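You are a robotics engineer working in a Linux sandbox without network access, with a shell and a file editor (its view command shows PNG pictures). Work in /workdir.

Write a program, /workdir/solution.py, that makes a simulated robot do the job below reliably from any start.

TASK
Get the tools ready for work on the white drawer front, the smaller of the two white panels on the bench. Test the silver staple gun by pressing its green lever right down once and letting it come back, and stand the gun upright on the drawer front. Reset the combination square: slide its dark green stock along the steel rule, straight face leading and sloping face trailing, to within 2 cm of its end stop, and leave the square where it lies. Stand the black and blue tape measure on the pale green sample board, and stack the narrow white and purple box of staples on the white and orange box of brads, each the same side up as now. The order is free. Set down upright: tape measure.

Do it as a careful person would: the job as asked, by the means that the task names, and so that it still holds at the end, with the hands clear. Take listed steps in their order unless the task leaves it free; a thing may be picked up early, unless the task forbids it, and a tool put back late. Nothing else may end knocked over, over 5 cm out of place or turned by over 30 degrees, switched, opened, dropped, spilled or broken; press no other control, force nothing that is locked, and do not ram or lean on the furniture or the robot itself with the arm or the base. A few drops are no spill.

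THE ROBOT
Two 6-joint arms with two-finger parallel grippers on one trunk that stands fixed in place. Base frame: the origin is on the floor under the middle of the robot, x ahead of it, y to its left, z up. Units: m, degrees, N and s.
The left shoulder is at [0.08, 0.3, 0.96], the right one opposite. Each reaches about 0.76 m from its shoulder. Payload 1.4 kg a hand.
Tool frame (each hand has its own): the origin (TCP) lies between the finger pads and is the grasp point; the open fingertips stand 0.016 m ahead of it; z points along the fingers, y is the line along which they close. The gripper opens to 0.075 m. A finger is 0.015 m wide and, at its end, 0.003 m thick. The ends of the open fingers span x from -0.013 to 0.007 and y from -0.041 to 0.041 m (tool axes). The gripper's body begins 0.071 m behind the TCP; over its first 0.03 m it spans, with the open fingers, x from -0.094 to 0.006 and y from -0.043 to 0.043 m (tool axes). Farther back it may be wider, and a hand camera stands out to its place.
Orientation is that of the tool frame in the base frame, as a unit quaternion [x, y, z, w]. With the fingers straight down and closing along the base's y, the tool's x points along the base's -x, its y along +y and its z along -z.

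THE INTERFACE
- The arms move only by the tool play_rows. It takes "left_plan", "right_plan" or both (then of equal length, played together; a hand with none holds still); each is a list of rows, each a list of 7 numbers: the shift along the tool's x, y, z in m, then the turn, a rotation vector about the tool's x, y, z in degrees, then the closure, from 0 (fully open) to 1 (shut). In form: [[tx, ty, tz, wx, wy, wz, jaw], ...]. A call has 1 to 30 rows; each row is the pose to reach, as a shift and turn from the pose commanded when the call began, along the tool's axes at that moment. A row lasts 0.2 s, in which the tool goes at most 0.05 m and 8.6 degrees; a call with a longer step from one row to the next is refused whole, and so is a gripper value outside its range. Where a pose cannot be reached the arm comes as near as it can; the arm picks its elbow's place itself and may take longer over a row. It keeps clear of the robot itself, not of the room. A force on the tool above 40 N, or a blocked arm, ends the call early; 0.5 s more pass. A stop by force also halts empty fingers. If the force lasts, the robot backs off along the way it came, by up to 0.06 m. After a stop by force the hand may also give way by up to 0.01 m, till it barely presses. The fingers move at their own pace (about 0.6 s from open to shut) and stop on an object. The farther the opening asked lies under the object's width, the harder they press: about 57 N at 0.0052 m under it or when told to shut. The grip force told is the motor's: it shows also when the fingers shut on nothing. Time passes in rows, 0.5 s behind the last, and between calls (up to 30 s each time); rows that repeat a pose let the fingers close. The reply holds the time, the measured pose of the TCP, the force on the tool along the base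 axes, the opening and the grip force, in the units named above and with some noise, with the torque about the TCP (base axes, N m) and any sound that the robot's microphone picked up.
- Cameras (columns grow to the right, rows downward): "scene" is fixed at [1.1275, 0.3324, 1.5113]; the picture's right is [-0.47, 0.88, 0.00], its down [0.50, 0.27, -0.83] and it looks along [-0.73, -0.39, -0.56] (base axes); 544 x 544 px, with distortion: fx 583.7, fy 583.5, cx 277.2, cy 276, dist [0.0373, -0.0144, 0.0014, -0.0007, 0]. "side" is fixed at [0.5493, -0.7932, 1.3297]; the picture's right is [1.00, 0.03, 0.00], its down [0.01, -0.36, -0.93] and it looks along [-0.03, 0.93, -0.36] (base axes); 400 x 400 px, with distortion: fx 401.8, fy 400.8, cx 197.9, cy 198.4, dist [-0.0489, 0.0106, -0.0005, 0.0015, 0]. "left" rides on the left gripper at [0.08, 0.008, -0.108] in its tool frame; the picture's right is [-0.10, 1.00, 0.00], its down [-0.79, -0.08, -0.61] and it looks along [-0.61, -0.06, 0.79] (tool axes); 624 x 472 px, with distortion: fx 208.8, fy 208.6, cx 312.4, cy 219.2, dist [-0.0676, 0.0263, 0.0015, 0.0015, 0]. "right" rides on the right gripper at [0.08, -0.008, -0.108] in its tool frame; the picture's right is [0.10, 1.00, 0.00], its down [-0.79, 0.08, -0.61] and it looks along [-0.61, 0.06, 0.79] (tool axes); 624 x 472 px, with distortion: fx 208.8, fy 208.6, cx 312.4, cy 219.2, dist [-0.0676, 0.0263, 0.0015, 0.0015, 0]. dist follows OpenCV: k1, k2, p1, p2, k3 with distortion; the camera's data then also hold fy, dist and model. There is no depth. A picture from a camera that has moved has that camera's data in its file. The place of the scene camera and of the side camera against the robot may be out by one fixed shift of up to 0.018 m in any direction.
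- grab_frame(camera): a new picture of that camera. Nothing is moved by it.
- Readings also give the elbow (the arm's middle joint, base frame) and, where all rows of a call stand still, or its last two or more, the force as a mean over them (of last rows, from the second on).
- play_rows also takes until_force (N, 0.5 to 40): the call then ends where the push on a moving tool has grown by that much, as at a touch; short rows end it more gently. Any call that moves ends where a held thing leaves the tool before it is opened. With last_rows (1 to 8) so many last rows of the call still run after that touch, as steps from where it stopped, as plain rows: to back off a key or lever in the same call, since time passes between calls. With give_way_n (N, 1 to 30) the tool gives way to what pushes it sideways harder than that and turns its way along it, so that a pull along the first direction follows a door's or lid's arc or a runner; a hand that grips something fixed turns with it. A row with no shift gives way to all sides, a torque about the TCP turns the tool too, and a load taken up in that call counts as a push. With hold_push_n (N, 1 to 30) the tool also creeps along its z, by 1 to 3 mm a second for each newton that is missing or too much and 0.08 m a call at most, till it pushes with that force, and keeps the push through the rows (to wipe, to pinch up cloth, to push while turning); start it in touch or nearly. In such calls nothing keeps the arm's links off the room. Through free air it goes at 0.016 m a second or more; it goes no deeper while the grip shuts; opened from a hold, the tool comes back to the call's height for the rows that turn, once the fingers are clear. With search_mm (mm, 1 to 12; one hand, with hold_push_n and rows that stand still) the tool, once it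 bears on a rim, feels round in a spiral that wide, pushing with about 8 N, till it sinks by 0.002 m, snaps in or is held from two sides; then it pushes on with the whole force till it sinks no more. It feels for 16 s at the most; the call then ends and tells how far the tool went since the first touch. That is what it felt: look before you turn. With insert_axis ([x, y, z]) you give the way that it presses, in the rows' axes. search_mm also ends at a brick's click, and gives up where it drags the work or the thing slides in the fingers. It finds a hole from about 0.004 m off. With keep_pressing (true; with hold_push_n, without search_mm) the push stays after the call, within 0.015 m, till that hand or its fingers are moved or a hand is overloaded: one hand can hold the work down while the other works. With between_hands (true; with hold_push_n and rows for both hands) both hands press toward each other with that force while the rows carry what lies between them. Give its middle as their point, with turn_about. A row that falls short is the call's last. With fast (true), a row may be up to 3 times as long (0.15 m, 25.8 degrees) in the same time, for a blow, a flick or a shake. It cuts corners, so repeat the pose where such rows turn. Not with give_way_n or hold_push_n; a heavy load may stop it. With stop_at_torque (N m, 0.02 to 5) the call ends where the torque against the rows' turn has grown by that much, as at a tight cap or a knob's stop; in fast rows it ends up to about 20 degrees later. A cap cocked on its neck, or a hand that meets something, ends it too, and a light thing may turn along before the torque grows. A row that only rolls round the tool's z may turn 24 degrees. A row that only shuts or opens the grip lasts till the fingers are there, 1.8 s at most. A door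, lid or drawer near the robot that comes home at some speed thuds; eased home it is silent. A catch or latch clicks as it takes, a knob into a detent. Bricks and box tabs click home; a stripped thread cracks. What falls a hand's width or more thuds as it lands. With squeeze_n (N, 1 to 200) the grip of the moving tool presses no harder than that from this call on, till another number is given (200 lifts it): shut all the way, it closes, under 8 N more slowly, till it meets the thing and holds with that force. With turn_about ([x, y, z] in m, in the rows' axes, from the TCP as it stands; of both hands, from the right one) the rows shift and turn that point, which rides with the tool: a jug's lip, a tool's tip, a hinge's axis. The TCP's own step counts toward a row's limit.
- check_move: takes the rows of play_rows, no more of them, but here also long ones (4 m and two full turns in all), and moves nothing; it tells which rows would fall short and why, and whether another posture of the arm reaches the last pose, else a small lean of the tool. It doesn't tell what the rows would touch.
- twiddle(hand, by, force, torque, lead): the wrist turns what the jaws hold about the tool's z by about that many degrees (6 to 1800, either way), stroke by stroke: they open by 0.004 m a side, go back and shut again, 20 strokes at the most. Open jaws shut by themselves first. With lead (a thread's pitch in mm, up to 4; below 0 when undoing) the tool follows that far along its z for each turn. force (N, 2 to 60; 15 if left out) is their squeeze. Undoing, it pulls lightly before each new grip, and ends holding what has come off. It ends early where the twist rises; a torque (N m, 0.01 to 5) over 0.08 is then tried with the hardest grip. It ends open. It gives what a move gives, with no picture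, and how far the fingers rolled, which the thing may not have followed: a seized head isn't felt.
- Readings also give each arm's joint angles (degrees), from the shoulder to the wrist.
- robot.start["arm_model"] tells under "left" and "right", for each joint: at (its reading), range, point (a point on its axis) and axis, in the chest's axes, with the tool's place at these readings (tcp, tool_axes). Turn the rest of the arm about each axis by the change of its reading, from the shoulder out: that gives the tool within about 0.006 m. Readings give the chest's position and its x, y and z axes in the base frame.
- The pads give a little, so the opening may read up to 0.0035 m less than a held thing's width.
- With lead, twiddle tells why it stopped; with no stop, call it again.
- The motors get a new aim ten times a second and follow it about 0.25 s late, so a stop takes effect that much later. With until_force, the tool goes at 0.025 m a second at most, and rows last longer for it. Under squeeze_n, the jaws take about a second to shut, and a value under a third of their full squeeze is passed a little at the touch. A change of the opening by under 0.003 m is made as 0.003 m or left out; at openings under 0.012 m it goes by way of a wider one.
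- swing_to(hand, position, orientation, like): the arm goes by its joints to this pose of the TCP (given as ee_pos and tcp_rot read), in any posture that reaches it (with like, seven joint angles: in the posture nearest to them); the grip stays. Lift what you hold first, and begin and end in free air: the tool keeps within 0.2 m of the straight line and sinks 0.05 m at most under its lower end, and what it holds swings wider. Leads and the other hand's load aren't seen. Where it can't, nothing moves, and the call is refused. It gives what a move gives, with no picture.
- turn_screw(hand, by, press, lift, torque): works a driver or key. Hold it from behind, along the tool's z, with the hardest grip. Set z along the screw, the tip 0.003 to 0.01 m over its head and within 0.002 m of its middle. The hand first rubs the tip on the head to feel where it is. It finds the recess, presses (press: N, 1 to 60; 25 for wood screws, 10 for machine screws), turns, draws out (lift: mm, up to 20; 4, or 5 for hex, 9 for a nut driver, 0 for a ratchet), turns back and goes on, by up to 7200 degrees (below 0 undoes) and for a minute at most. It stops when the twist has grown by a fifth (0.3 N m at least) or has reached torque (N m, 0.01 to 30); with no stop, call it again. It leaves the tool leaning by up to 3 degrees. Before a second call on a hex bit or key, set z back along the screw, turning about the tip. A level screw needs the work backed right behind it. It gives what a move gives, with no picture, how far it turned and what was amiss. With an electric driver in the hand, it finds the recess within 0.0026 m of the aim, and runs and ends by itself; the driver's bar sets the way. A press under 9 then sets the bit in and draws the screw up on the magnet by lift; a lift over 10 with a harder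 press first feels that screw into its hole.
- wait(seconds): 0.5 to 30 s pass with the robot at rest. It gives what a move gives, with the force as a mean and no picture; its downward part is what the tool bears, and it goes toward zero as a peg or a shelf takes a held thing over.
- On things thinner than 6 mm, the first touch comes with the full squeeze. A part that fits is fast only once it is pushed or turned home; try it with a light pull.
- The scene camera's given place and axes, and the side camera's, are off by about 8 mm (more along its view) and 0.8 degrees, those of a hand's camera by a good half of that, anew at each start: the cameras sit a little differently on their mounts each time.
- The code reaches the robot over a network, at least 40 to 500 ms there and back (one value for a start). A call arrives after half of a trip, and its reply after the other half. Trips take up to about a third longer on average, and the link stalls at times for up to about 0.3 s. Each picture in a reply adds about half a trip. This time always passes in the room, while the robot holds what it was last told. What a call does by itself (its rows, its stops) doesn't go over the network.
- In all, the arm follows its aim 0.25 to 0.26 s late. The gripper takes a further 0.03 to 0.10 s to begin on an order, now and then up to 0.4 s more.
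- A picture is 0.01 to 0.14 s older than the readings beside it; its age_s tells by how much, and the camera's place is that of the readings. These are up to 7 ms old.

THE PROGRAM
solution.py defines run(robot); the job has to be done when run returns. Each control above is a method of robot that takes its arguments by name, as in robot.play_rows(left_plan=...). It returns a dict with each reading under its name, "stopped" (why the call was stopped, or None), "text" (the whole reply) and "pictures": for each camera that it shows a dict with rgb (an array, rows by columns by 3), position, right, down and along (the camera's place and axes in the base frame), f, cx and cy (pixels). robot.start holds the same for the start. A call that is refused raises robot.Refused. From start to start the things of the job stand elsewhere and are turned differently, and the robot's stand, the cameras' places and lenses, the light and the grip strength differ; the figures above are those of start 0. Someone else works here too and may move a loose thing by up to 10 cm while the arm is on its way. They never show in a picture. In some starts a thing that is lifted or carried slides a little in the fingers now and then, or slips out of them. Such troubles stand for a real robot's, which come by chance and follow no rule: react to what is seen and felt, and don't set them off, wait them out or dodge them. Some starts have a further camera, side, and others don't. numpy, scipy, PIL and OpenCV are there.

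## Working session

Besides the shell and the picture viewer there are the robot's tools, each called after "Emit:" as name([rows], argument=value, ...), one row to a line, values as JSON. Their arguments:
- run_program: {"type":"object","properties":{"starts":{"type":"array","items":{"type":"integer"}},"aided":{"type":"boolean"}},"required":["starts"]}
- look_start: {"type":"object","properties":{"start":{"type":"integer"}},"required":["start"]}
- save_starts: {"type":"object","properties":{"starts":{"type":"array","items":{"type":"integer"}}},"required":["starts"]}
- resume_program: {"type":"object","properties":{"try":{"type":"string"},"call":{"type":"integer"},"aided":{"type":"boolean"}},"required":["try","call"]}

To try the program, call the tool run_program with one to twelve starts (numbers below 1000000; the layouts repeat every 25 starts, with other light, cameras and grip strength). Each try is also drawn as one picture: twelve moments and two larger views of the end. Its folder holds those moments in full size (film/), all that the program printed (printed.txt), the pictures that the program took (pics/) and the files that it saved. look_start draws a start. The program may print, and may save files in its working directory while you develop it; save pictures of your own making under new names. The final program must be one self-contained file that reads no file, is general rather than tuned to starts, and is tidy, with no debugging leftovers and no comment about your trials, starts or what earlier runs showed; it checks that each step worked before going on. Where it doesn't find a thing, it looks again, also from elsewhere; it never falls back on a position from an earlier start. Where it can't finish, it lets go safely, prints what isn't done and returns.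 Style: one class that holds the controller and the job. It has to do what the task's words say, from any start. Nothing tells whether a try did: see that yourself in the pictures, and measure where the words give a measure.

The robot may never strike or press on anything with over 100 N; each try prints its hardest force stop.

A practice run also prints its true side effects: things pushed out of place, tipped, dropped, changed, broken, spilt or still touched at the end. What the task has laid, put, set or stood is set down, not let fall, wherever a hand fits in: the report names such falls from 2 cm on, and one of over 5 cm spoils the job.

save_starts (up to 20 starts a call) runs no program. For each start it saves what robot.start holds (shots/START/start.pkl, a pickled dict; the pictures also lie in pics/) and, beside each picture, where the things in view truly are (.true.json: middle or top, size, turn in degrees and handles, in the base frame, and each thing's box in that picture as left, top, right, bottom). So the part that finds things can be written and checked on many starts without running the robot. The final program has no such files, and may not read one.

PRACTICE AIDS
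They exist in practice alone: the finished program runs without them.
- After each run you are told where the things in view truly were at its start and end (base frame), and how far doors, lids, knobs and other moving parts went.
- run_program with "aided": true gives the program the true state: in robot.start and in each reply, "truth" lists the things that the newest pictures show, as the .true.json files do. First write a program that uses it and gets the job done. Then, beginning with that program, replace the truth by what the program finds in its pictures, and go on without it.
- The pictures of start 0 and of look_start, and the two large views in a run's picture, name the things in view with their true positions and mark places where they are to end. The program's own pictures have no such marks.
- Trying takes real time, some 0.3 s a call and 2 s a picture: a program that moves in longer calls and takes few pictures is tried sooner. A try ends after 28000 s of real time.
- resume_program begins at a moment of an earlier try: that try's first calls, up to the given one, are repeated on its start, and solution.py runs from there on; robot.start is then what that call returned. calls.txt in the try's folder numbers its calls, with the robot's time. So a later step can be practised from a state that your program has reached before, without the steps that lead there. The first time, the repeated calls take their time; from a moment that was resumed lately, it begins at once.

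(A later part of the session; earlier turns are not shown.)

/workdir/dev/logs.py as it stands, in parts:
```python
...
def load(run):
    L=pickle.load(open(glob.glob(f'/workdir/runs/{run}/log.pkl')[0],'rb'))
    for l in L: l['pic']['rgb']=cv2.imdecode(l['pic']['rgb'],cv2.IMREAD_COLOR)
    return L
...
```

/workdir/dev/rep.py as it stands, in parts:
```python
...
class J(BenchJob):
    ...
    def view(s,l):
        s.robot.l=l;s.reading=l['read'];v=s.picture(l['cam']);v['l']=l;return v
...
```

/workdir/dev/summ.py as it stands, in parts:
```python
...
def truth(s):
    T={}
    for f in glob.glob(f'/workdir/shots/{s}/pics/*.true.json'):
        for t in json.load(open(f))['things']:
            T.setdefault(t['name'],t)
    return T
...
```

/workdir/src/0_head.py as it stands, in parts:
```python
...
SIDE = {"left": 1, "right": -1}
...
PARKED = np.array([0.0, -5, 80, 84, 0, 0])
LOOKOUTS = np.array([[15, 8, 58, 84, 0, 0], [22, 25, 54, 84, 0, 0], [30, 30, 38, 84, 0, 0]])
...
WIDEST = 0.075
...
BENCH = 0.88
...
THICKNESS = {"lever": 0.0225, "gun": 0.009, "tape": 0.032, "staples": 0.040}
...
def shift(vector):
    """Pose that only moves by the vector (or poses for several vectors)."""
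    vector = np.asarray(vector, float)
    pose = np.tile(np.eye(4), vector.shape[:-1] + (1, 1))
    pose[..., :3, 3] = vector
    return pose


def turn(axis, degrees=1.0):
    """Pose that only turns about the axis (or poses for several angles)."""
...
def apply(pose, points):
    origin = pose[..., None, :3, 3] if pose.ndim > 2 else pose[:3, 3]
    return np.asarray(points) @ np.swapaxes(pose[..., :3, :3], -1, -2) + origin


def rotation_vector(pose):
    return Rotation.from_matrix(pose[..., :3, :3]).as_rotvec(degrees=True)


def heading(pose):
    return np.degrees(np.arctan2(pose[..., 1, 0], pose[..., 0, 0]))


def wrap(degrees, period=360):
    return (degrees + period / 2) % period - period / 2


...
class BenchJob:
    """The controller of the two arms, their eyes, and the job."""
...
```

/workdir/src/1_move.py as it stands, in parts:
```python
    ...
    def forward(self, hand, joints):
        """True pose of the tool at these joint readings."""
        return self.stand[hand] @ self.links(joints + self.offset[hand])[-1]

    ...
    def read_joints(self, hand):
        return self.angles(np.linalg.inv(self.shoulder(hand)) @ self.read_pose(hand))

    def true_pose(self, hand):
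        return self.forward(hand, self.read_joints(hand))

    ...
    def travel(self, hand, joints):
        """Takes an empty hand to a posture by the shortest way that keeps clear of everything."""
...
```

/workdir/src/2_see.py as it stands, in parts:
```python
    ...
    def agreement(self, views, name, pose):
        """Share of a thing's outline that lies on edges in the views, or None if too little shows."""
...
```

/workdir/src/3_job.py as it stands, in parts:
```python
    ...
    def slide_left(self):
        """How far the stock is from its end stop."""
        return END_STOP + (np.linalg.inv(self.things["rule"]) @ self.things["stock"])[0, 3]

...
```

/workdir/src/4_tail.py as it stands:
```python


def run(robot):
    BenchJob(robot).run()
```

```bash
cd /workdir; git init -q 2>/dev/null; rm -f src/aided.py; cat > src/dev.py <<'E'


import pickle, traceback, time
np.set_printoptions(precision=1, suppress=True, linewidth=220)
NAMES = {"staple gun": "gun", "painted sample board": "board", "drawer front": "front", "combination square": "rule",
         "tape measure": "tape", "staple box": "staples", "brad box": "brads"}
KNOWN = ("clock", "left", "right", "chest", "stops so far")
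class Dev(BenchJob):
    notes, log, T, stage = [], [], {}, "start"
    def say(self, text):
        self.notes.append(f"{self.reading['clock']:6.1f} {text}")
    def absorb(self, truth):
        for t in truth or []:
            old = self.T.get(t["name"])
            if old and t["name"] not in ("staple gun lever", "square stock") and NAMES.get(t["name"]) not in [h[0] for h in self.held.values()]:
                d = np.array(t["centre"]) - old["centre"]
                if np.abs(d).max() > 0.006 or abs(t.get("tilt", 0) - old.get("tilt", 0)) > 8:
                    self.say(f"JUMP {t['name']} {d * 1000} yaw {t.get('yaw', 0) - old.get('yaw', 0)} tilt {t.get('tilt')} R {np.round(self.reading['right_ee_pos'], 3).tolist()} L {np.round(self.reading['left_ee_pos'], 3).tolist()}")
            self.T[t["name"]] = t
    def truth_of(self, name):
        t = self.T.get({v: k for k, v in NAMES.items()}.get(name, "square stock"))
        if not t: return ""
        extra = self.T.get("staple gun lever", {}).get("now") if name == "gun" else self.T.get("combination square", {}).get("centre") if name == "stock" else ""
        return f"{t['centre']} {t.get('yaw', t.get('now'))} t{t.get('tilt', '')} {extra}"
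    def send(self, hand, aims):
        try:
            super().send(hand, aims)
        finally:
            self.absorb(self.reading.get("truth"))
            odd = [l for l in self.reading["text"].splitlines() if not l.startswith(KNOWN)]
            if odd: self.say(f"TEXT {odd}")
    def drive(self, hand, path, speed, push=None):
        try:
            super().drive(hand, path, speed, push)
        finally:
            if push is not None or hand in self.held or np.any(self.push[hand]): self.state("move", hand)
    def state(self, what, hand):
        name = self.held[hand][0] if hand in self.held else {"test_gun": "gun", "stand_gun": "gun", "stand_tape": "tape", "stack_boxes": "staples"}.get(self.stage, "stock")
        q = self.read_joints(hand); e = (self.true_pose(hand) - self.forward(hand, self.goal[hand]))[:3, 3] * 1000
        self.say(f"  {what} {hand[0]} z {1000 * (self.true_pose(hand)[2, 3] - BENCH):.1f} F {self.push[hand][:3]} err {e} defl {q - self.aim[hand]} Fz {self.reading[hand + '_wrist_force'][2]} w {self.reading[hand + '_width']} {self.truth_of(name)}")
    def grip(self, hand, opening):
        width = super().grip(hand, opening); self.state("grip", hand); return width
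    def picture(self, hand):
        robot = self.robot
        class Spy:
            def grab_frame(_, camera):
                r = robot.grab_frame(camera=camera); self.absorb(r.get("truth")); return r
        self.robot = Spy()
        try: view = super().picture(hand)
        finally: self.robot = robot
        pic = {k: v for k, v in view.items() if k not in ("image", "arms", "joints", "hand")}
        self.log.append(dict(tag=self.stage, cam=hand, pic=dict(pic, rgb=cv2.imencode(".png", view["rgb"])[1]), truth=dict(self.T), held=dict(self.held),
                             read={k: v for k, v in self.reading.items() if k not in ("pictures", "truth", "arm_model")},
                             state=pickle.dumps({k: getattr(self, k) for k in ("stand", "offset", "mount", "given_mount", "things", "lost", "spread")})))
        self.views = getattr(self, "views", [])[-5:] + [view]
        return view
    def marks(self, views):
        return " ".join(f"{k[:3]} {v:.2f}" for k, v in ((k, self.agreement(views, k, p)) for k, p in self.things.items()) if v is not None) + f" {self.lost or ''}"
    def inspect(self, hand, name):
        rel = lambda: np.linalg.inv(self.things[name]) @ self.true_pose(hand)
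        a = rel()
        try: super().inspect(hand, name)
        finally:
            b = rel(); self.log[-1]["tag"] += ":" + name
            self.say(f"  look#{len(self.log) - 1} {name} step {(b - a)[:3, 3] * 1000} {rotation_vector(b @ np.linalg.inv(a))} at {b[:3, 3] * 1000} | {self.marks(self.views[-1:])}")
    def survey(self, *a):
        self.stage = "survey"; t = time.process_time(); super().survey(*a)
        errors = " ".join(f"{n[:3]} {(self.things[n][:2, 3] - self.T[k]['centre'][:2]) * 1000}" for k, n in NAMES.items() if k in self.T and n in self.things)
        self.say(f"survey#{len(self.log) - 6} {a} {time.process_time() - t:.0f}s {self.marks(self.views)} {errors}" + (f" slide {self.slide_left():.4f}" if "rule" in self.things and "stock" in self.things else ""))
    def search(self, views, name, enough):
        found = super().search(views, name, enough)
        if len(self.log) > 6: self.say(f"  search {name} {enough:.2f} {found}")
        return found
    def transfer(self, name, support, hand, grasp, opening, place, lift):
        self.say(f"transfer {name} {support} {hand} tilt {np.degrees(np.arcsin(grasp[0, 2])):.0f} open {opening} h {grasp[2, 3]:.3f} turn {wrap(heading(place) - heading(self.things[name])):.0f} lift {lift:.3f}")
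        super().transfer(name, support, hand, grasp, opening, place, lift)
def staged(name):
    def step(self):
        self.stage = name; self.say(name)
        try: getattr(BenchJob, name)(self)
        except Exception as e:
            self.say(f"FAILED {e}"); raise
    setattr(Dev, name, step)
for name in ("test_gun", "stand_gun", "stand_tape", "stack_boxes", "reset_square"): staged(name)
def run(robot):
    job = Dev(robot)
    try:
        job.absorb(robot.start.get("truth")); job.run()
    finally:
        open("notes.txt", "w").write("\n".join(job.notes) + "\n")
        pickle.dump(job.log, open("log.pkl", "wb"))
E
cat > build.sh <<'E'
#!/bin/sh
cd /workdir
if [ "$1" = final ]; then cat src/0_head.py src/1_move.py src/2_see.py src/3_job.py src/4_tail.py > solution.py
else cat src/0_head.py src/1_move.py src/2_see.py src/3_job.py src/dev.py > solution.py; fi
python3 -m pyflakes solution.py 2>/dev/null | head; wc solution.py
E
cat > dev/fake.py <<'E'
"""kinematic stand-in robot for dry runs"""
import os
os.environ['OMP_NUM_THREADS']=os.environ['OPENBLAS_NUM_THREADS']='1'
import sys,pickle,numpy as np,time
sys.path.insert(0,'/workdir/dev')
from summ import truth
from scipy.spatial.transform import Rotation as Ro
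ns={};exec(compile(''.join(open(f'/workdir/src/{f}.py').read() for f in('0_head','1_move','2_see','3_job')),'/workdir/solution.py','exec'),ns)
globals().update({k:v for k,v in ns.items() if not k.startswith('__')})
np.set_printoptions(precision=3,suppress=True,linewidth=220)
NAMES={"staple gun":"gun","painted sample board":"board","drawer front":"front","combination square":"rule","tape measure":"tape","staple box":"staples","brad box":"brads"}
def things_of(T):
    th={n:shift([*T[k]['centre'][:2],T[k]['foot_top_z'][0]])@turn(Z,T[k]['yaw']) for k,n in NAMES.items()}
    th['stock']=th['rule'].copy();return th
class Fake:
    class Refused(Exception):pass
    def __init__(s,n):
        s.start=pickle.load(open(f'/workdir/shots/{n}/start.pkl','rb'));s.s=dict(s.start);s.rows=0;s.w=0
    def play_rows(s,**k):
        for h in('left','right'):
            if h+'_plan' in k:
                r=k[h+'_plan'][-1];R=Ro.from_quat(s.s[h+'_tcp_rot']);s.rows+=len(k[h+'_plan'])
                s.s[h+'_ee_pos']=list(s.s[h+'_ee_pos']+R.apply(r[:3]));s.s[h+'_tcp_rot']=(R*Ro.from_rotvec(r[3:6],degrees=True)).as_quat()
                s.s[h+'_width']=0.075*(1-r[6]) if r[6]<1 else s.w
        s.s.update(stopped=None,text='',truth=None);return dict(s.s)
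class A(BenchJob):
    quiet=False
    def give(s,*a): return np.zeros(6)
    def settle(s,*a): pass
    def inspect(s,*a): pass
    def survey(s,swing=0):
        for hand in("right","left"):
            s.opening[hand]=WIDEST
            for l in LOOKOUTS: s.travel(hand,np.r_[-SIDE[hand]*(l[0]+swing),l[1:]])
            s.travel(hand,PARKED)
        if not s.things: s.things=s.tr;s.lost=set()
    def shut_on(s,h,n): s.robot.w=THICKNESS[n];BenchJob.shut_on(s,h,n)
    def test_gun(s): BenchJob.test_gun(s);s.gun_tested=True
    def plan_transfer(s,*a):
        p=BenchJob.plan_transfer(s,*a);s.cost=getattr(s,'cost',[])+[round(p[0],1)];return p
    def transfer(s,name,support,hand,grasp,opening,place,lift):
        print(f"   {name} {support} {hand} cost {s.cost} tilt {np.degrees(np.arcsin(grasp[0,2])):.0f} open {opening} h {grasp[2,3]:.3f} turn {wrap(heading(place)-heading(s.things[name])):.0f} lift {lift:.3f}");s.cost=[]
        BenchJob.transfer(s,name,support,hand,grasp,opening,place,lift)
def job(n):
    j=A(Fake(n));j.tr=things_of(truth(n));return j
if __name__=='__main__':
  for n in map(int,sys.argv[1:]):
    j=job(n);t=time.time();print('== start',n);j.run();print('   rows',j.robot.rows,'cpu',round(time.time()-t,1))
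E
sh build.sh; cd dev; python3 fake.py 0
```

```text
 1294  8442 71627 solution.py
== start 0
   tape board right cost [np.float64(1.8)] tilt -22 open 0.07 h 0.035 turn -15 lift 0.042
   staples brads right cost [np.float64(1.6)] tilt -30 open 0.07 h 0.018 turn 8 lift 0.045
The tools are ready.
   rows 1021 cpu 1.7
```

```bash
cd /workdir/dev; sed -i 's/\[round(p\[0\],1)\]/[round(float(p[0]),1)]/' fake.py; (python3 fake.py $(seq 0 12) > /tmp/f1.txt 2>&1) & python3 fake.py $(seq 13 24) > /tmp/f2.txt 2>&1; wait; cat /tmp/f1.txt /tmp/f2.txt | grep -v "rows\|ready"
```

```text
== start 0
   tape board right cost [1.8] tilt -22 open 0.07 h 0.035 turn -15 lift 0.042
   staples brads right cost [1.6] tilt -30 open 0.07 h 0.018 turn 8 lift 0.045
== start 1
   tape board right cost [1.3] tilt -22 open 0.07 h 0.037 turn 0 lift 0.027
   staples brads right cost [1.1] tilt -8 open 0.07 h 0.021 turn -19 lift 0.045
== start 2
   tape board right cost [1.3] tilt -22 open 0.07 h 0.037 turn 0 lift 0.027
   staples brads right cost [2.0] tilt 0 open 0.07 h 0.025 turn -29 lift 0.045
== start 3
   tape board right cost [1.2] tilt 30 open 0.07 h 0.037 turn -17 lift 0.027
   staples brads right cost [2.0] tilt 22 open 0.07 h 0.019 turn 61 lift 0.045
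== start 4
   tape board right cost [1.6] tilt -30 open 0.07 h 0.037 turn -15 lift 0.027
   staples None left cost [inf, 6.0] tilt 22 open 0.07 h 0.019 turn -8 lift 0.015
   staples brads right cost [1.7] tilt 0 open 0.07 h 0.021 turn -30 lift 0.045
== start 5
   tape board right cost [1.7] tilt 22 open 0.07 h 0.035 turn -7 lift 0.042
   staples brads left cost [2.6] tilt -38 open 0.07 h 0.020 turn -52 lift 0.045
== start 6
   tape board right cost [1.3] tilt -22 open 0.07 h 0.037 turn -6 lift 0.027
   staples brads right cost [1.4] tilt 22 open 0.07 h 0.019 turn -20 lift 0.045
== start 7
   tape board right cost [2.2] tilt 30 open 0.07 h 0.035 turn -40 lift 0.042
   staples brads right cost [4.4] tilt 15 open 0.07 h 0.021 turn -15 lift 0.045
== start 8
   tape board left cost [1.7] tilt -53 open 0.07 h 0.034 turn 8 lift 0.027
   staples brads right cost [2.1] tilt -30 open 0.07 h 0.018 turn 40 lift 0.045
== start 9
   tape board right cost [1.8] tilt 22 open 0.07 h 0.035 turn -14 lift 0.042
   staples None left cost [inf, 12.2] tilt 15 open 0.07 h 0.025 turn -56 lift 0.030
   staples brads right cost [1.3] tilt 15 open 0.07 h 0.020 turn 60 lift 0.045
== start 10
   tape board right cost [1.6] tilt 15 open 0.07 h 0.035 turn -26 lift 0.042
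   staples brads right cost [1.1] tilt 22 open 0.07 h 0.019 turn 4 lift 0.045
== start 11
   tape board right cost [1.5] tilt -15 open 0.07 h 0.037 turn -15 lift 0.042
   staples brads right cost [0.6] tilt 8 open 0.07 h 0.021 turn -23 lift 0.045
== start 12
   tape board right cost [1.8] tilt -22 open 0.07 h 0.035 turn -15 lift 0.042
   staples brads right cost [2.2] tilt -38 open 0.07 h 0.020 turn 21 lift 0.045
== start 13
   tape board right cost [1.5] tilt -15 open 0.07 h 0.037 turn -15 lift 0.042
   staples brads right cost [1.6] tilt -15 open 0.07 h 0.020 turn -96 lift 0.045
== start 14
   tape board right cost [1.7] tilt 22 open 0.07 h 0.035 turn -10 lift 0.042
   staples brads right cost [1.7] tilt -30 open 0.07 h 0.020 turn -37 lift 0.045
== start 15
   tape board right cost [1.5] tilt -15 open 0.07 h 0.037 turn -15 lift 0.042
   staples brads right cost [2.2] tilt -22 open 0.07 h 0.019 turn -64 lift 0.045
== start 16
   tape board right cost [1.3] tilt -22 open 0.07 h 0.037 turn 0 lift 0.027
   staples brads right cost [6.5, 11.5] tilt 15 open 0.07 h 0.025 turn -11 lift 0.045
== start 17
   tape board right cost [0.9] tilt -22 open 0.07 h 0.035 turn -14 lift 0.027
   staples brads right cost [3.3] tilt -45 open 0.057 h 0.019 turn 4 lift 0.045
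== start 18
   tape board right cost [4.9, 9.0] tilt 22 open 0.07 h 0.045 turn -21 lift 0.042
   staples None left cost [inf, 11.1] tilt 38 open 0.057 h 0.023 turn -29 lift 0.015
   staples brads right cost [1.0] tilt 0 open 0.07 h 0.021 turn 30 lift 0.045
== start 19
   tape board right cost [0.7] tilt 22 open 0.07 h 0.035 turn 9 lift 0.027
   staples brads right cost [2.2] tilt 30 open 0.07 h 0.022 turn -4 lift 0.045
== start 20
   tape board right cost [1.7] tilt -30 open 0.07 h 0.045 turn 3 lift 0.027
   staples brads right cost [2.4] tilt 30 open 0.07 h 0.018 turn 68 lift 0.045
== start 21
   tape board right cost [1.3] tilt 30 open 0.07 h 0.037 turn -7 lift 0.027
   staples brads left cost [2.4] tilt 38 open 0.07 h 0.020 turn -36 lift 0.045
== start 22
   tape board right cost [1.8] tilt -22 open 0.07 h 0.035 turn -15 lift 0.042
   staples brads right cost [2.3] tilt 38 open 0.07 h 0.020 turn 30 lift 0.045
== start 23
   tape board right cost [1.3] tilt -22 open 0.07 h 0.037 turn 0 lift 0.027
   staples brads right cost [2.9] tilt -22 open 0.057 h 0.023 turn 3 lift 0.045
== start 24
   tape board right cost [1.7] tilt -15 open 0.07 h 0.035 turn -34 lift 0.042
   staples brads right cost [1.2] tilt -15 open 0.07 h 0.020 turn 43 lift 0.045
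```

Emit:
run_program(starts=[0,3,4,8], aided=true)

```text
start 0: the program ran to its end; ended at 372 s after 191 calls; force stops 0; side effects: none; picture: runs/017_start0/film.png
truly, at the start (base frame, m): staple gun lever middle [0.53, -0.125, 0.985], turned to -0.0 degrees (shut 0.0, open 18.0); staple gun middle [0.53, -0.1, 0.942], turned -90.0 degrees; drawer front middle [0.719, 0.062, 0.889], turned -86.0 degrees; tape measure middle [0.43, -0.04, 0.913], turned -90.0 degrees; painted sample board middle [0.53, -0.135, 0.886], turned -90.0 degrees; square stock middle [0.559, 0.141, 0.888], slid to 0.08 (shut 0.0, open 0.18); staple box middle [0.458, 0.066, 0.892], turned -98.0 degrees; brad box middle [0.43, -0.16, 0.895], turned -90.0 degrees; combination square middle [0.52, 0.13, 0.881], turned -90.0 degrees; lamp lead connector middle [0.675, -0.295, 0.884], turned -90.0 degrees; lamp lead middle [0.68, -0.355, 0.883]; cross-head screwdriver middle [0.52, -0.695, 0.895], turned -90.0 degrees; lamp lead middle [0.68, -0.505, 0.883]
truly, at the end (base frame, m): staple gun lever middle [0.712, -0.013, 0.984], turned to -0.0 degrees (shut 0.0, open 18.0); staple gun middle [0.71, 0.012, 0.941], turned -86.0 degrees; drawer front middle [0.719, 0.062, 0.889], turned -86.0 degrees; tape measure middle [0.53, -0.133, 0.925], turned -120.0 degrees; painted sample board middle [0.53, -0.134, 0.886], turned -90.0 degrees; square stock middle [0.559, 0.209, 0.888], slid to 0.0123 (shut 0.0, open 0.18); staple box middle [0.431, -0.161, 0.922], turned -91.0 degrees; brad box middle [0.43, -0.16, 0.895], turned -90.0 degrees; combination square middle [0.52, 0.13, 0.881], turned -90.0 degrees; lamp lead connector middle [0.675, -0.295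, 0.884], turned -90.0 degrees; impact driver direction switch middle [0.744, -0.336, 1.122], turned to -24.0 degrees (shut -24.0, open 24.0); lamp lead middle [0.68, -0.355, 0.883]; lamp lead splice middle [0.68, -0.43, 0.883], turned -90.0 degrees
truly, parts that move: staple gun lever turns from 0 (shut) to 18 (open) degrees: -0 at the start, -0 to 17.9 on the way, -0 at the end; square stock slides from 0 (shut) to 180 (open) mm: 80 at the start, 12.3 to 80 on the way, 12.3 at the end; impact driver direction switch turns from -24 (shut) to 24 (open) degrees: -24 at the start, -24 to -24 on the way, -24 at the end; impact driver trigger slides from 0 (shut) to 8 (open) mm: -0 at the start, -0 to -0 on the way, -0 at the end; impact driver battery left release key turns from 0 (shut) to 8 (open) degrees: -0 at the start, -0 to -0 on the way, -0 at the end; fourth hinge screw slides from 0 (shut) to 12 (open) mm: 12 at the start, 12 to 12 on the way, 12 at the end; third hinge screw slides from 0 (shut) to 12 (open) mm: 0 at the start, 0 to 0 on the way, 0 at the end; cordless drill battery right release key turns from 0 (shut) to 8 (open) degrees: -0 at the start, -0 to -0 on the way, -0 at the end
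The tools are ready.

start 3: the program ran to its end; ended at 629 s after 322 calls; force stops 0; side effects: none; picture: runs/017_start3/film.png
truly, at the start (base frame, m): staple gun lever middle [0.58, -0.225, 0.985], turned to -0.0 degrees (shut 0.0, open 18.0); staple gun middle [0.58, -0.2, 0.942], turned -90.0 degrees; drawer front middle [0.75, -0.05, 0.889], turned -90.0 degrees; tape measure middle [0.485, -0.096, 0.913], turned 92.0 degrees; painted sample board middle [0.58, -0.235, 0.886], turned -90.0 degrees; square stock middle [0.609, 0.041, 0.888], slid to 0.08 (shut 0.0, open 0.18); staple box middle [0.497, 0.0, 0.892], turned 14.0 degrees; brad box middle [0.48, -0.26, 0.895], turned -90.0 degrees; combination square middle [0.57, 0.03, 0.881], turned -90.0 degrees; lamp lead connector middle [0.725, -0.395, 0.884], turned -90.0 degrees; lamp lead middle [0.73, -0.455, 0.883]; lamp lead splice middle [0.73, -0.53, 0.883], turned -90.0 degrees; lamp lead middle [0.73, -0.605, 0.883]
truly, at the end (base frame, m): staple gun lever middle [0.74, -0.125, 0.984], turned to -0.0 degrees (shut 0.0, open 18.0); staple gun middle [0.74, -0.1, 0.941], turned -90.0 degrees; drawer front middle [0.75, -0.05, 0.889], turned -90.0 degrees; tape measure middle [0.58, -0.235, 0.925], turned 75.0 degrees; painted sample board middle [0.58, -0.234, 0.886], turned -90.0 degrees; square stock middle [0.61, 0.112, 0.888], slid to 0.0097 (shut 0.0, open 0.18); staple box middle [0.478, -0.262, 0.922], turned 75.0 degrees; brad box middle [0.48, -0.26, 0.895], turned -90.0 degrees; combination square middle [0.571, 0.032, 0.881], turned -90.0 degrees
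truly, parts that move: staple gun lever turns from 0 (shut) to 18 (open) degrees: -0 at the start, -0 to 17.7 on the way, -0 at the end; square stock slides from 0 (shut) to 180 (open) mm: 80 at the start, 9.4 to 80.1 on the way, 9.7 at the end; impact driver direction switch turns from -24 (shut) to 24 (open) degrees: -24 at the start, -24 to -24 on the way, -24 at the end; impact driver trigger slides from 0 (shut) to 8 (open) mm: -0 at the start, -0 to -0 on the way, -0 at the end; impact driver battery left release key turns from 0 (shut) to 8 (open) degrees: -0 at the start, -0 to -0 on the way, -0 at the end; fourth hinge screw slides from 0 (shut) to 12 (open) mm: 12 at the start, 12 to 12 on the way, 12 at the end; third hinge screw slides from 0 (shut) to 12 (open) mm: 0 at the start, 0 to 0 on the way, 0 at the end; hinge adjusting screw slides from 0 (shut) to 4 (open) mm: 0 at the start, 0 to 0 on the way, 0 at the end
The tools are ready.

start 4: the program ran to its end; ended at 78 s after 40 calls; force stops 0; side effects: none; picture: runs/017_start4/film.png
truly, at the start (base frame, m): staple gun lever middle [0.58, -0.225, 0.985], turned to -0.0 degrees (shut 0.0, open 18.0); staple gun middle [0.58, -0.2, 0.942], turned -90.0 degrees; drawer front middle [0.75, -0.05, 0.889], turned -90.0 degrees; tape measure middle [0.48, -0.14, 0.913], turned -90.0 degrees; painted sample board middle [0.58, -0.235, 0.886], turned -90.0 degrees; square stock middle [0.609, 0.041, 0.888], slid to 0.08 (shut 0.0, open 0.18); staple box middle [0.506, 0.1, 0.892], turned -52.0 degrees; brad box middle [0.48, -0.26, 0.895], turned -90.0 degrees; combination square middle [0.57, 0.03, 0.881], turned -90.0 degrees; lamp lead connector middle [0.725, -0.395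, 0.884], turned -90.0 degrees; lamp lead middle [0.73, -0.455, 0.883]; lamp lead splice middle [0.73, -0.53, 0.883], turned -90.0 degrees
truly, at the end (base frame, m): staple gun lever middle [0.587, -0.215, 0.985], turned to -0.0 degrees (shut 0.0, open 18.0); staple gun middle [0.59, -0.19, 0.942], turned -99.0 degrees; drawer front middle [0.75, -0.05, 0.889], turned -90.0 degrees; tape measure middle [0.48, -0.14, 0.913], turned -90.0 degrees; painted sample board middle [0.58, -0.234, 0.886], turned -90.0 degrees; square stock middle [0.609, 0.041, 0.888], slid to 0.08 (shut 0.0, open 0.18); staple box middle [0.506, 0.1, 0.892], turned -52.0 degrees; brad box middle [0.48, -0.26, 0.895], turned -90.0 degrees; lamp lead connector middle [0.725, -0.395, 0.884], turned -90.0 degrees; lamp lead middle [0.73, -0.455, 0.883]; impact driver middle [0.821, -0.432, 1.023], turned 10.0 degrees; impact driver direction switch middle [0.794, -0.436, 1.122], turned to -24.0 degrees (shut -24.0, open 24.0); impact driver battery middle [0.83, -0.43, 0.905], turned 10.0 degrees; lamp lead splice middle [0.73, -0.53, 0.883], turned -90.0 degrees; impact driver battery left release key middle [0.852, -0.387, 0.906], turned to -0.0 degrees (shut 0.0, open 8.0); combination square middle [0.57, 0.03, 0.881], turned -90.0 degrees
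truly, parts that move: staple gun lever turns from 0 (shut) to 18 (open) degrees: -0 at the start, -0 to 18 on the way, -0 at the end; square stock slides from 0 (shut) to 180 (open) mm: 80 at the start, 80 to 80 on the way, 80 at the end; impact driver trigger slides from 0 (shut) to 8 (open) mm: -0 at the start, -0 to -0 on the way, -0 at the end; impact driver battery left release key turns from 0 (shut) to 8 (open) degrees: -0 at the start, -0 to -0 on the way, -0 at the end; impact driver direction switch turns from -24 (shut) to 24 (open) degrees: -24 at the start, -24 to -24 on the way, -24 at the end
Trying to test the staple gun: stopped in row 4 (right hand): the arm was blocked; the commanded pose is now the measured one.
Giving up: the right arm fell short.
Not done: stand the gun on the drawer front; stand the tape on the sample board; stack the staples on the brads; reset the square.

start 8: the program ran to its end; ended at 353 s after 183 calls; force stops 0; side effects: none; picture: runs/017_start8/film.png
truly, at the start (base frame, m): staple gun lever middle [0.53, -0.175, 0.985], turned to -0.0 degrees (shut 0.0, open 18.0); staple gun middle [0.53, -0.15, 0.942], turned -90.0 degrees; drawer front middle [0.7, 0.0, 0.889], turned -90.0 degrees; tape measure middle [0.443, -0.004, 0.913], turned 127.0 degrees; painted sample board middle [0.53, -0.185, 0.886], turned -90.0 degrees; square stock middle [0.559, 0.091, 0.888], slid to 0.08 (shut 0.0, open 0.18); staple box middle [0.454, 0.109, 0.892], turned -132.0 degrees; brad box middle [0.42, -0.218, 0.895], turned 88.0 degrees; combination square middle [0.52, 0.08, 0.881], turned -90.0 degrees; lamp lead connector middle [0.675, -0.345, 0.884], turned -90.0 degrees; lamp lead middle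 [0.68, -0.405, 0.883]; lamp lead splice middle [0.68, -0.48, 0.883], turned -90.0 degrees
truly, at the end (base frame, m): staple gun lever middle [0.69, -0.075, 0.984], turned to -0.0 degrees (shut 0.0, open 18.0); staple gun middle [0.69, -0.05, 0.941], turned -91.0 degrees; drawer front middle [0.7, 0.0, 0.889], turned -90.0 degrees; tape measure middle [0.515, -0.186, 0.925], turned 135.0 degrees; painted sample board middle [0.53, -0.184, 0.886], turned -90.0 degrees; square stock middle [0.559, 0.167, 0.888], slid to 0.0046 (shut 0.0, open 0.18); staple box middle [0.419, -0.218, 0.922], turned -122.0 degrees; brad box middle [0.42, -0.218, 0.895], turned 88.0 degrees; combination square middle [0.52, 0.081, 0.881], turned -90.0 degrees; lamp lead connector middle [0.675, -0.345, 0.884], turned -90.0 degrees; impact driver direction switch middle [0.744, -0.386, 1.122], turned to -24.0 degrees (shut -24.0, open 24.0); lamp lead middle [0.68, -0.405, 0.883]
truly, parts that move: staple gun lever turns from 0 (shut) to 18 (open) degrees: -0 at the start, -0 to 18 on the way, -0 at the end; square stock slides from 0 (shut) to 180 (open) mm: 80 at the start, 4.6 to 80 on the way, 4.6 at the end; impact driver direction switch turns from -24 (shut) to 24 (open) degrees: -24 at the start, -24 to -24 on the way, -24 at the end; impact driver trigger slides from 0 (shut) to 8 (open) mm: -0 at the start, -0 to -0 on the way, -0 at the end; impact driver battery left release key turns from 0 (shut) to 8 (open) degrees: -0 at the start, -0 to -0 on the way, -0 at the end; third hinge screw slides from 0 (shut) to 12 (open) mm: 0 at the start, 0 to 0 on the way, 0 at the end; first hinge screw slides from 0 (shut) to 12 (open) mm: 0 at the start, 0 to 0 on the way, 0 at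 the end; cordless drill battery right release key turns from 0 (shut) to 8 (open) degrees: -0 at the start, -0 to -0 on the way, -0 at the end
The tools are ready.
```

```bash
cd /workdir/runs; cut -c1-230 017_start4/notes.txt; echo; grep -v "  move\|  grip" 017_start3/notes.txt | cut -c1-230
```

```text
  28.9 survey#0 (0,) 8s gun 0.98 sto 0.81 fro 1.00 sta 0.80 bra 0.95 tap 0.90 boa 0.99 rul 0.87  gun [ 8.7 -3.3] boa [ 5.6 -2.1] fro [ 2.7 -1.1] rul [ 5. -1.] tap [ 6.1 -2.3] sta [ 4.3 -0.6] bra [ 5.8 -1.7] slide 0.0804
  28.9 test_gun
  41.1   look#6 gun step [-0.8  2.7 -3.1] [ 0.1 -0.   0.1] at [ 78.9 -17.4 147. ] | gun 1.00 fro 1.00 bra 1.00 boa 1.00 
  43.4   look#7 gun step [ 0.2 -0.3  0.2] [ 0.2 -0.  -0.1] at [ 81.  -11.5 126.3] | gun 1.00 fro 1.00 bra 1.00 boa 1.00 
  49.2   look#8 gun step [ 1.5  0.4 -0.4] [ 0.1 -0.2 -0.3] at [ 81.8  -2.7 100.3] | gun 1.00 fro 1.00 bra 1.00 boa 1.00 
  53.1   grip r z 113.1 F [0. 0. 0.] err [-0.1  0.8 -1. ] defl [-0.1 -0.9  1.3 -0.8 -0.1  0.1] Fz 3.2 w 0.023 [0.58, -0.2, 0.942] -90.0 t0 -0.0
  55.2   move r z 105.5 F [-0.   0.4 -8. ] err [-1.7 -0.3  0.4] defl [-0.3 -2.9 -1.  -3.6  0.3 -0.2] Fz 8.3 w 0.023 [0.579, -0.2, 0.942] -90.0 t1 3.1
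  57.0   move r z 97.5 F [ -0.    1.1 -12. ] err [-2.7 -0.3  0.1] defl [-0.7 -4.2 -2.2 -5.   0.6 -0.3] Fz 10.9 w 0.023 [0.579, -0.2, 0.942] -90.0 t1 6.2
  58.8   move r z 90.2 F [ -0.    2.2 -16. ] err [-3.8 -0.7  0.7] defl [-1.1 -5.4 -3.8 -5.7  1.7 -0.3] Fz 15.5 w 0.023 [0.579, -0.2, 0.942] -90.0 t0 9.2
  60.3   move r z 83.6 F [ -0.    3.2 -19. ] err [-4.2 -0.2 -0.6] defl [-1.5 -6.6 -3.8 -7.4  2.9  0.1] Fz 18.6 w 0.023 [0.58, -0.199, 0.942] -90.0 t0 11.8
  61.9   move r z 77.9 F [ -0.    4.3 -21.5] err [-4.9  0.1 -0.7] defl [-1.9 -7.3 -4.9 -7.7  3.7  0.3] Fz 19.4 w 0.023 [0.58, -0.199, 0.942] -90.0 t0 13.7
  63.3   move r z 74.3 F [ -0.    5.1 -23. ] err [-5.4  0.5 -0.5] defl [-2.2 -8.2 -4.6 -8.6  4.4  0.5] Fz 22.7 w 0.023 [0.58, -0.199, 0.942] -90.0 t0 15.2
  64.7   move r z 72.0 F [ -0.    5.6 -24. ] err [-5.3  1.  -0.3] defl [-2.4 -8.4 -5.2 -8.7  4.9  0.6] Fz 22.4 w 0.023 [0.58, -0.198, 0.942] -91.0 t0 16.2
  66.0   move r z 68.8 F [ -0.    6.2 -25. ] err [-5.4  1.3 -1.2] defl [-2.5 -8.8 -5.5 -9.   5.2  0.7] Fz 24.8 w 0.023 [0.58, -0.198, 0.942] -91.0 t0 16.9
  67.4 TEXT ['heard: thud']
  67.4   move r z 62.5 F [ -0.    6.9 -26. ] err [-5.5  1.7 -4.3] defl [-2.8 -8.8 -6.1 -8.9  5.8  0.8] Fz 23.7 w 0.023 [0.58, -0.198, 0.942] -91.0 t0 18.0
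  69.3 JUMP staple gun [15.  7.  1.] yaw -5.0 tilt 3 R [0.587, -0.274, 0.987] L [0.324, 0.3, 1.105]
  69.3 TEXT ['stopped in row 4 (right hand): the arm was blocked; the commanded pose is now the measured one']
  69.3   move r z 105.3 F [0. 0. 0.] err [0. 0. 0.] defl [0. 0. 0. 0. 0. 0.] Fz 5.8 w 0.0233 [0.595, -0.191, 0.943] -96.0 t3 1.8
  74.1 JUMP staple gun [7. 0. 1.] yaw 1.0 tilt 11 R [0.6, -0.273, 0.989] L [0.324, 0.3, 1.105]
  74.1   move r z 109.4 F [0. 0. 0.] err [20.7  7.  -3.7] defl [ 0.6  1.7 -1.7 -3.3  0.7  3.9] Fz 5.9 w 0.0231 [0.602, -0.191, 0.944] -95.0 t11 -0.0
  75.9 JUMP staple gun [-9.  1. -2.] yaw -1.0 tilt 0 R [0.571, -0.278, 0.955] L [0.324, 0.3, 1.105]
  75.9   grip r z 74.6 F [0. 0. 0.] err [ -7.9   1.7 -38.4] defl [ 0.8  4.4 -1.7  3.5 -2.3  1. ] Fz 1.3 w 0.0602 [0.593, -0.19, 0.942] -96.0 t0 -0.0
  75.9 FAILED stopped in row 4 (right hand): the arm was blocked; the commanded pose is now the measured one
  78.2   move r z 111.6 F [0. 0. 0.] err [0. 0. 0.] defl [0. 0. 0. 0. 0. 0.] Fz 0.4 w 0.0602 [0.59, -0.19, 0.942] -99.0 t0 -0.0

   0.0 JUMP lamp lead [   0. -150.    0.] yaw 0 tilt None R [0.397, -0.301, 0.885] L [0.398, 0.3, 0.886]
   2.1 JUMP lamp lead [  0. 150.   0.] yaw 0 tilt None R [0.397, -0.301, 0.885] L [0.376, 0.298, 1.004]
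   2.1 JUMP lamp lead [   0. -150.    0.] yaw 0 tilt None R [0.397, -0.301, 0.885] L [0.376, 0.298, 1.004]
   4.1 JUMP lamp lead [  0. 150.   0.] yaw 0 tilt None R [0.397, -0.301, 0.885] L [0.324, 0.299, 1.105]
   4.1 JUMP lamp lead [   0. -150.    0.] yaw 0 tilt None R [0.397, -0.301, 0.885] L [0.324, 0.299, 1.105]
   6.2 JUMP lamp lead [  0. 150.   0.] yaw 0 tilt None R [0.376, -0.301, 1.006] L [0.324, 0.299, 1.105]
  25.8 survey#0 (0,) 8s gun 0.90 sta 0.89 fro 1.00 sto 0.86 bra 0.95 tap 0.96 boa 1.00 rul 0.92  gun [4.7 3. ] boa [1.5 4.1] fro [-3.3  6.7] rul [-1.3  5.1] tap [0.9 3.3] sta [-1.2  4.7] bra [2.  3.5] slide 0.0806
  25.8 test_gun
  38.7   look#6 gun step [-0.1  1.1 -3.3] [-0.4 -0.1 -0. ] at [ 79.6 -15.2 146.7] | gun 1.00 fro 1.00 bra 1.00 boa 1.00 
  41.0   look#7 gun step [1.  0.2 0.2] [ 0.1 -0.  -0.3] at [ 80.6  -9.1 127. ] | gun 1.00 fro 1.00 bra 1.00 boa 1.00 
  42.9   look#8 gun step [1.4 0.5 0.1] [ 0.  -0.1 -0.3] at [ 80.8  -1.8 100.2] | gun 1.00 fro 1.00 bra 1.00 boa 1.00 
  67.8 TEXT ['heard: thud']
  99.8 survey#9 (0,) 2s gun 0.89 sta 0.91 fro 1.00 sto 0.86 bra 0.94 tap 0.97 boa 0.99 rul 0.92  gun [3.7 1.6] boa [1. 3.] fro [-2.8  5.6] rul [-0.8  4.3] tap [0.8 2.1] sta [-1.   3.7] bra [1.6 2.5] slide 0.0809
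  99.8 stand_gun
 107.0   look#15 gun step [ 0.5 -0.1 -2.2] [-0.2 -0.3 -0.2] at [ -1.8 -58.  106.1] | gun 0.92 bra 0.88 boa 0.90 
 109.6   look#16 gun step [-2.  -0.7  0.4] [-0.   0.   0.3] at [ -5.2 -35.7  98.8] | gun 0.97 bra 0.79 boa 1.00 
 121.9   look#17 gun step [ 0.8 -0.6 -0.6] [-0.1 -0.1  0. ] at [-9.3 18.1 94.1] | gun 0.75 
 159.9 survey#18 (0,) 2s sta 0.90 fro 1.00 sto 0.86 bra 0.92 tap 0.96 boa 1.00 rul 0.92 gun 0.96  gun [1.3 5.3] boa [1.7 3.7] fro [-2.2  6.1] rul [-0.4  4.4] tap [1.5 2.3] sta [-0.4  3.9] bra [2.4 3. ] slide 0.0808
 159.9 stand_tape
 159.9 transfer tape board right tilt -38 open 0.07 h 0.037 turn -18 lift 0.027
 166.8   look#24 tape step [-1.1 -0.3 -2.6] [ 0.1 -0.3  0.1] at [36.6  1.4 89.7] | sta 1.00 fro 1.00 sto 0.87 bra 0.48 tap 0.74 boa 0.93 rul 0.85 
 168.9   look#25 tape step [ 0.4 -0.3 -0.2] [ 0.  -0.1 -0.2] at [21.1  1.7 67.8] | sta 1.00 fro 1.00 sto 0.90 bra 0.12 tap 0.75 boa 1.00 rul 0.83 {'brads'}
 174.2   look#26 tape step [-0.3 -0.6 -0. ] [-0.1 -0.1  0.1] at [-0.7 -0.3 38.6] | sta 1.00 sto 0.81 tap 0.87 rul 0.86 {'brads'}
 181.9   look#27 board step [-0.7  0.4  0.3] [-0.   0.3  0.1] at [-40.8 -28.5  70. ] | sta 1.00 fro 1.00 boa 0.97 rul 0.94 {'brads'}
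 183.9   look#28 board step [-0.1  0.3  0.4] [0.  0.1 0. ] at [-0.6  1.3 70.6] | fro 1.00 bra 0.55 boa 0.91 rul 1.00 {'brads'}
 225.8 survey#29 (0,) 2s sta 0.91 fro 0.99 sto 0.85 bra 0.94 boa 1.00 rul 0.92 gun 0.96 tap 0.94  gun [0.9 5.3] boa [1.2 4.4] fro [-2.2  6.4] rul [-0.4  4.9] tap [2.2 3.4] sta [-0.6  4.4] bra [1.7 4.1] slide 0.0809
 225.8 stack_boxes
 225.8 transfer staples brads right tilt 22 open 0.07 h 0.019 turn 62 lift 0.045
 231.1   look#35 staples step [-1.3 -2.2 -0.7] [-0.1  0.  -0.1] at [-30.4  -1.1  78.1] | sta 0.77 fro 1.00 sto 0.67 boa 1.00 rul 0.91 tap 0.93 
 233.0   look#36 staples step [-0.5  2.4 -0.5] [-0.  -0.1  0.1] at [-19.8   3.2  48.1] | sta 0.73 fro 0.97 sto 0.67 boa 1.00 rul 0.90 tap 0.86 
 238.3   look#37 staples step [ 3.6 -0.  -1.2] [-0.1  0.1  0. ] at [ 0.7  0.9 16.4] | sta 0.88 fro 0.95 sto 0.74 boa 1.00 rul 0.92 
 261.2   look#38 brads step [-1.8 -1.2  0.3] [0.2 0.4 0.1] at [-77.9   2.5  60.5] | fro 0.98 sto 0.73 bra 0.92 boa 0.78 gun 0.84 tap 0.88 
 264.5   look#39 brads step [-1.9 -0.1  0.9] [0.2 0.1 0. ] at [-1.4 -1.3 61.9] | boa 1.00 rul 0.75 gun 0.85 tap 0.69 
 304.3   search brads 0.50 False
 304.3   search brads 0.50 False
 304.3 survey#40 (0,) 3s fro 0.99 sto 0.87 boa 0.99 rul 0.89 gun 0.97 tap 0.95 sta 0.92  gun [1.  6.3] boa [2.2 4.3] fro [-2.   6.5] rul [-0.1  5. ] tap [3.1 3.5] sta [2.1 3.2] bra [1.6 3.2] slide 0.0809
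 304.3 reset_square
 311.0   look#46 rule step [ 0.6  1.6 -0.8] [ 0.1 -0.3  0. ] at [138.   -3.5  54.2] | fro 1.00 sto 0.87 boa 1.00 rul 0.88 tap 0.95 
 322.9   look#47 rule step [-2.1 -0.4 -1. ] [-0.1 -0.   0.3] at [134.6  -2.6  18.8] | fro 0.97 sto 0.81 boa 1.00 rul 0.87 tap 0.93 
 334.0   look#48 stock step [-0.3 -0.2 -1.5] [-0.1  0.3 -0.6] at [ 7.3 -7.3 63.3] | fro 0.95 sto 0.67 rul 0.95 
 345.7   look#49 stock step [ 2.  -0.8 -0.3] [-0.   0.  -0.4] at [ 8.2 -7.5 29. ] | fro 0.96 sto 0.77 rul 0.91 
 398.3   search brads 0.50 False
 398.3   search stock 0.50 True
 398.3   search brads 0.50 False
 398.3 survey#50 (0,) 4s fro 0.99 sto 0.85 boa 0.99 rul 0.89 gun 0.96 tap 0.93 sta 0.92  gun [1.2 6. ] boa [2.2 4.2] fro [-1.9  6.2] rul [0.2 5. ] tap [3.2 3.4] sta [2.1 3.4] bra [1.5 3.5] slide 0.0652
 398.3 reset_square
 406.3   look#56 rule step [ 0.3  1.2 -1.1] [ 0.1 -0.3  0. ] at [137.4  -0.4  55.3] | fro 1.00 sto 0.83 boa 1.00 rul 0.87 tap 0.74 
 418.3   look#57 rule step [-1.5 -0.7 -0.6] [-0.1  0.   0.2] at [134.5  -2.7  28.1] | fro 0.99 sto 0.79 boa 1.00 rul 0.87 tap 0.88 
 426.0   look#58 stock step [-1.3 -1.4 -1.8] [-0.1  0.2 -0.5] at [ 6.7 -4.5 67.8] | fro 0.98 sto 0.65 rul 0.93 
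 428.1   look#59 stock step [0.6 0.5 0.2] [-0.   0.  -0.2] at [ 7.2 -6.8 30.7] | fro 0.96 sto 0.67 rul 0.97 
 477.0   search brads 0.50 False
 477.0   search stock 0.50 True
 477.0   search brads 0.50 False
 477.0 survey#60 (0,) 4s fro 0.99 sto 0.86 boa 0.99 rul 0.87 gun 0.96 tap 0.95 sta 0.92  gun [1.2 5.6] boa [2.3 4.2] fro [-1.7  5.9] rul [0.5 4. ] tap [3.2 3.1] sta [2.1 3.5] bra [1.6 3.7] slide 0.0452
 477.0 reset_square
 484.9   look#66 rule step [ 0.1  1.3 -1.2] [ 0.1 -0.3  0.1] at [134.4  -0.2  57.8] | fro 1.00 sto 0.81 boa 1.00 rul 0.88 tap 0.84 
 490.4   look#67 rule step [-1.4 -0.5 -0.6] [-0.1  0.   0.1] at [134.4  -3.   26.6] | fro 0.98 sto 0.76 boa 1.00 rul 0.87 tap 0.90 
 498.2   look#68 stock step [-0.4 -0.2 -0.9] [-0.1  0.2 -0.4] at [ 5.1 -4.8 70.8] | fro 0.98 sto 0.70 rul 0.97 
 510.1   look#69 stock step [ 0.7 -0.5 -0.3] [-0.   0.1 -0.3] at [ 7.  -6.9 29.2] | fro 0.93 sto 0.71 rul 0.96 
 554.9   search brads 0.50 False
 554.9   search brads 0.50 False
 554.9 survey#70 (0,) 4s fro 0.99 sto 0.85 boa 0.99 rul 0.87 gun 0.96 tap 0.94 sta 0.91  gun [1.1 8.9] boa [2.8 7.2] fro [-1.6  9.2] rul [0.6 7.5] tap [3.8 6.4] sta [2.7 6.3] bra [2.2 6.5] slide 0.0252
 554.9 reset_square
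 562.1   look#76 rule step [-0.2  1.3 -1.4] [ 0.1 -0.2  0.1] at [135.8   1.1  60.8] | fro 1.00 sto 0.84 boa 1.00 rul 0.88 tap 0.75 
 574.2   look#77 rule step [-2.1 -0.9  0.2] [-0.1  0.   0.3] at [134.4  -4.3  20.1] | fro 0.97 sto 0.83 boa 1.00 rul 0.90 tap 0.95 
 588.1   look#78 stock step [-0.1  0.  -0.5] [-0.1  0.1 -0.3] at [ 7.4 -2.5 69.3] | fro 0.98 sto 0.70 rul 1.00 
 590.4   look#79 stock step [ 0.1 -0.5 -0.3] [-0.   0.1 -0.2] at [ 7.1 -6.3 31.6] | fro 0.87 sto 0.71 rul 0.98 
 629.3   search brads 0.50 False
 629.3   search brads 0.50 False
 629.3 survey#80 (0,) 3s fro 0.99 sto 0.86 boa 0.99 rul 0.87 gun 0.96 tap 0.96 sta 0.91  gun [1.6 9.3] boa [2.9 7.6] fro [-1.6  9.5] rul [-0.2  7.3] tap [3.8 6.5] sta [2.7 6.7] bra [2.3 7. ] slide 0.0099
```

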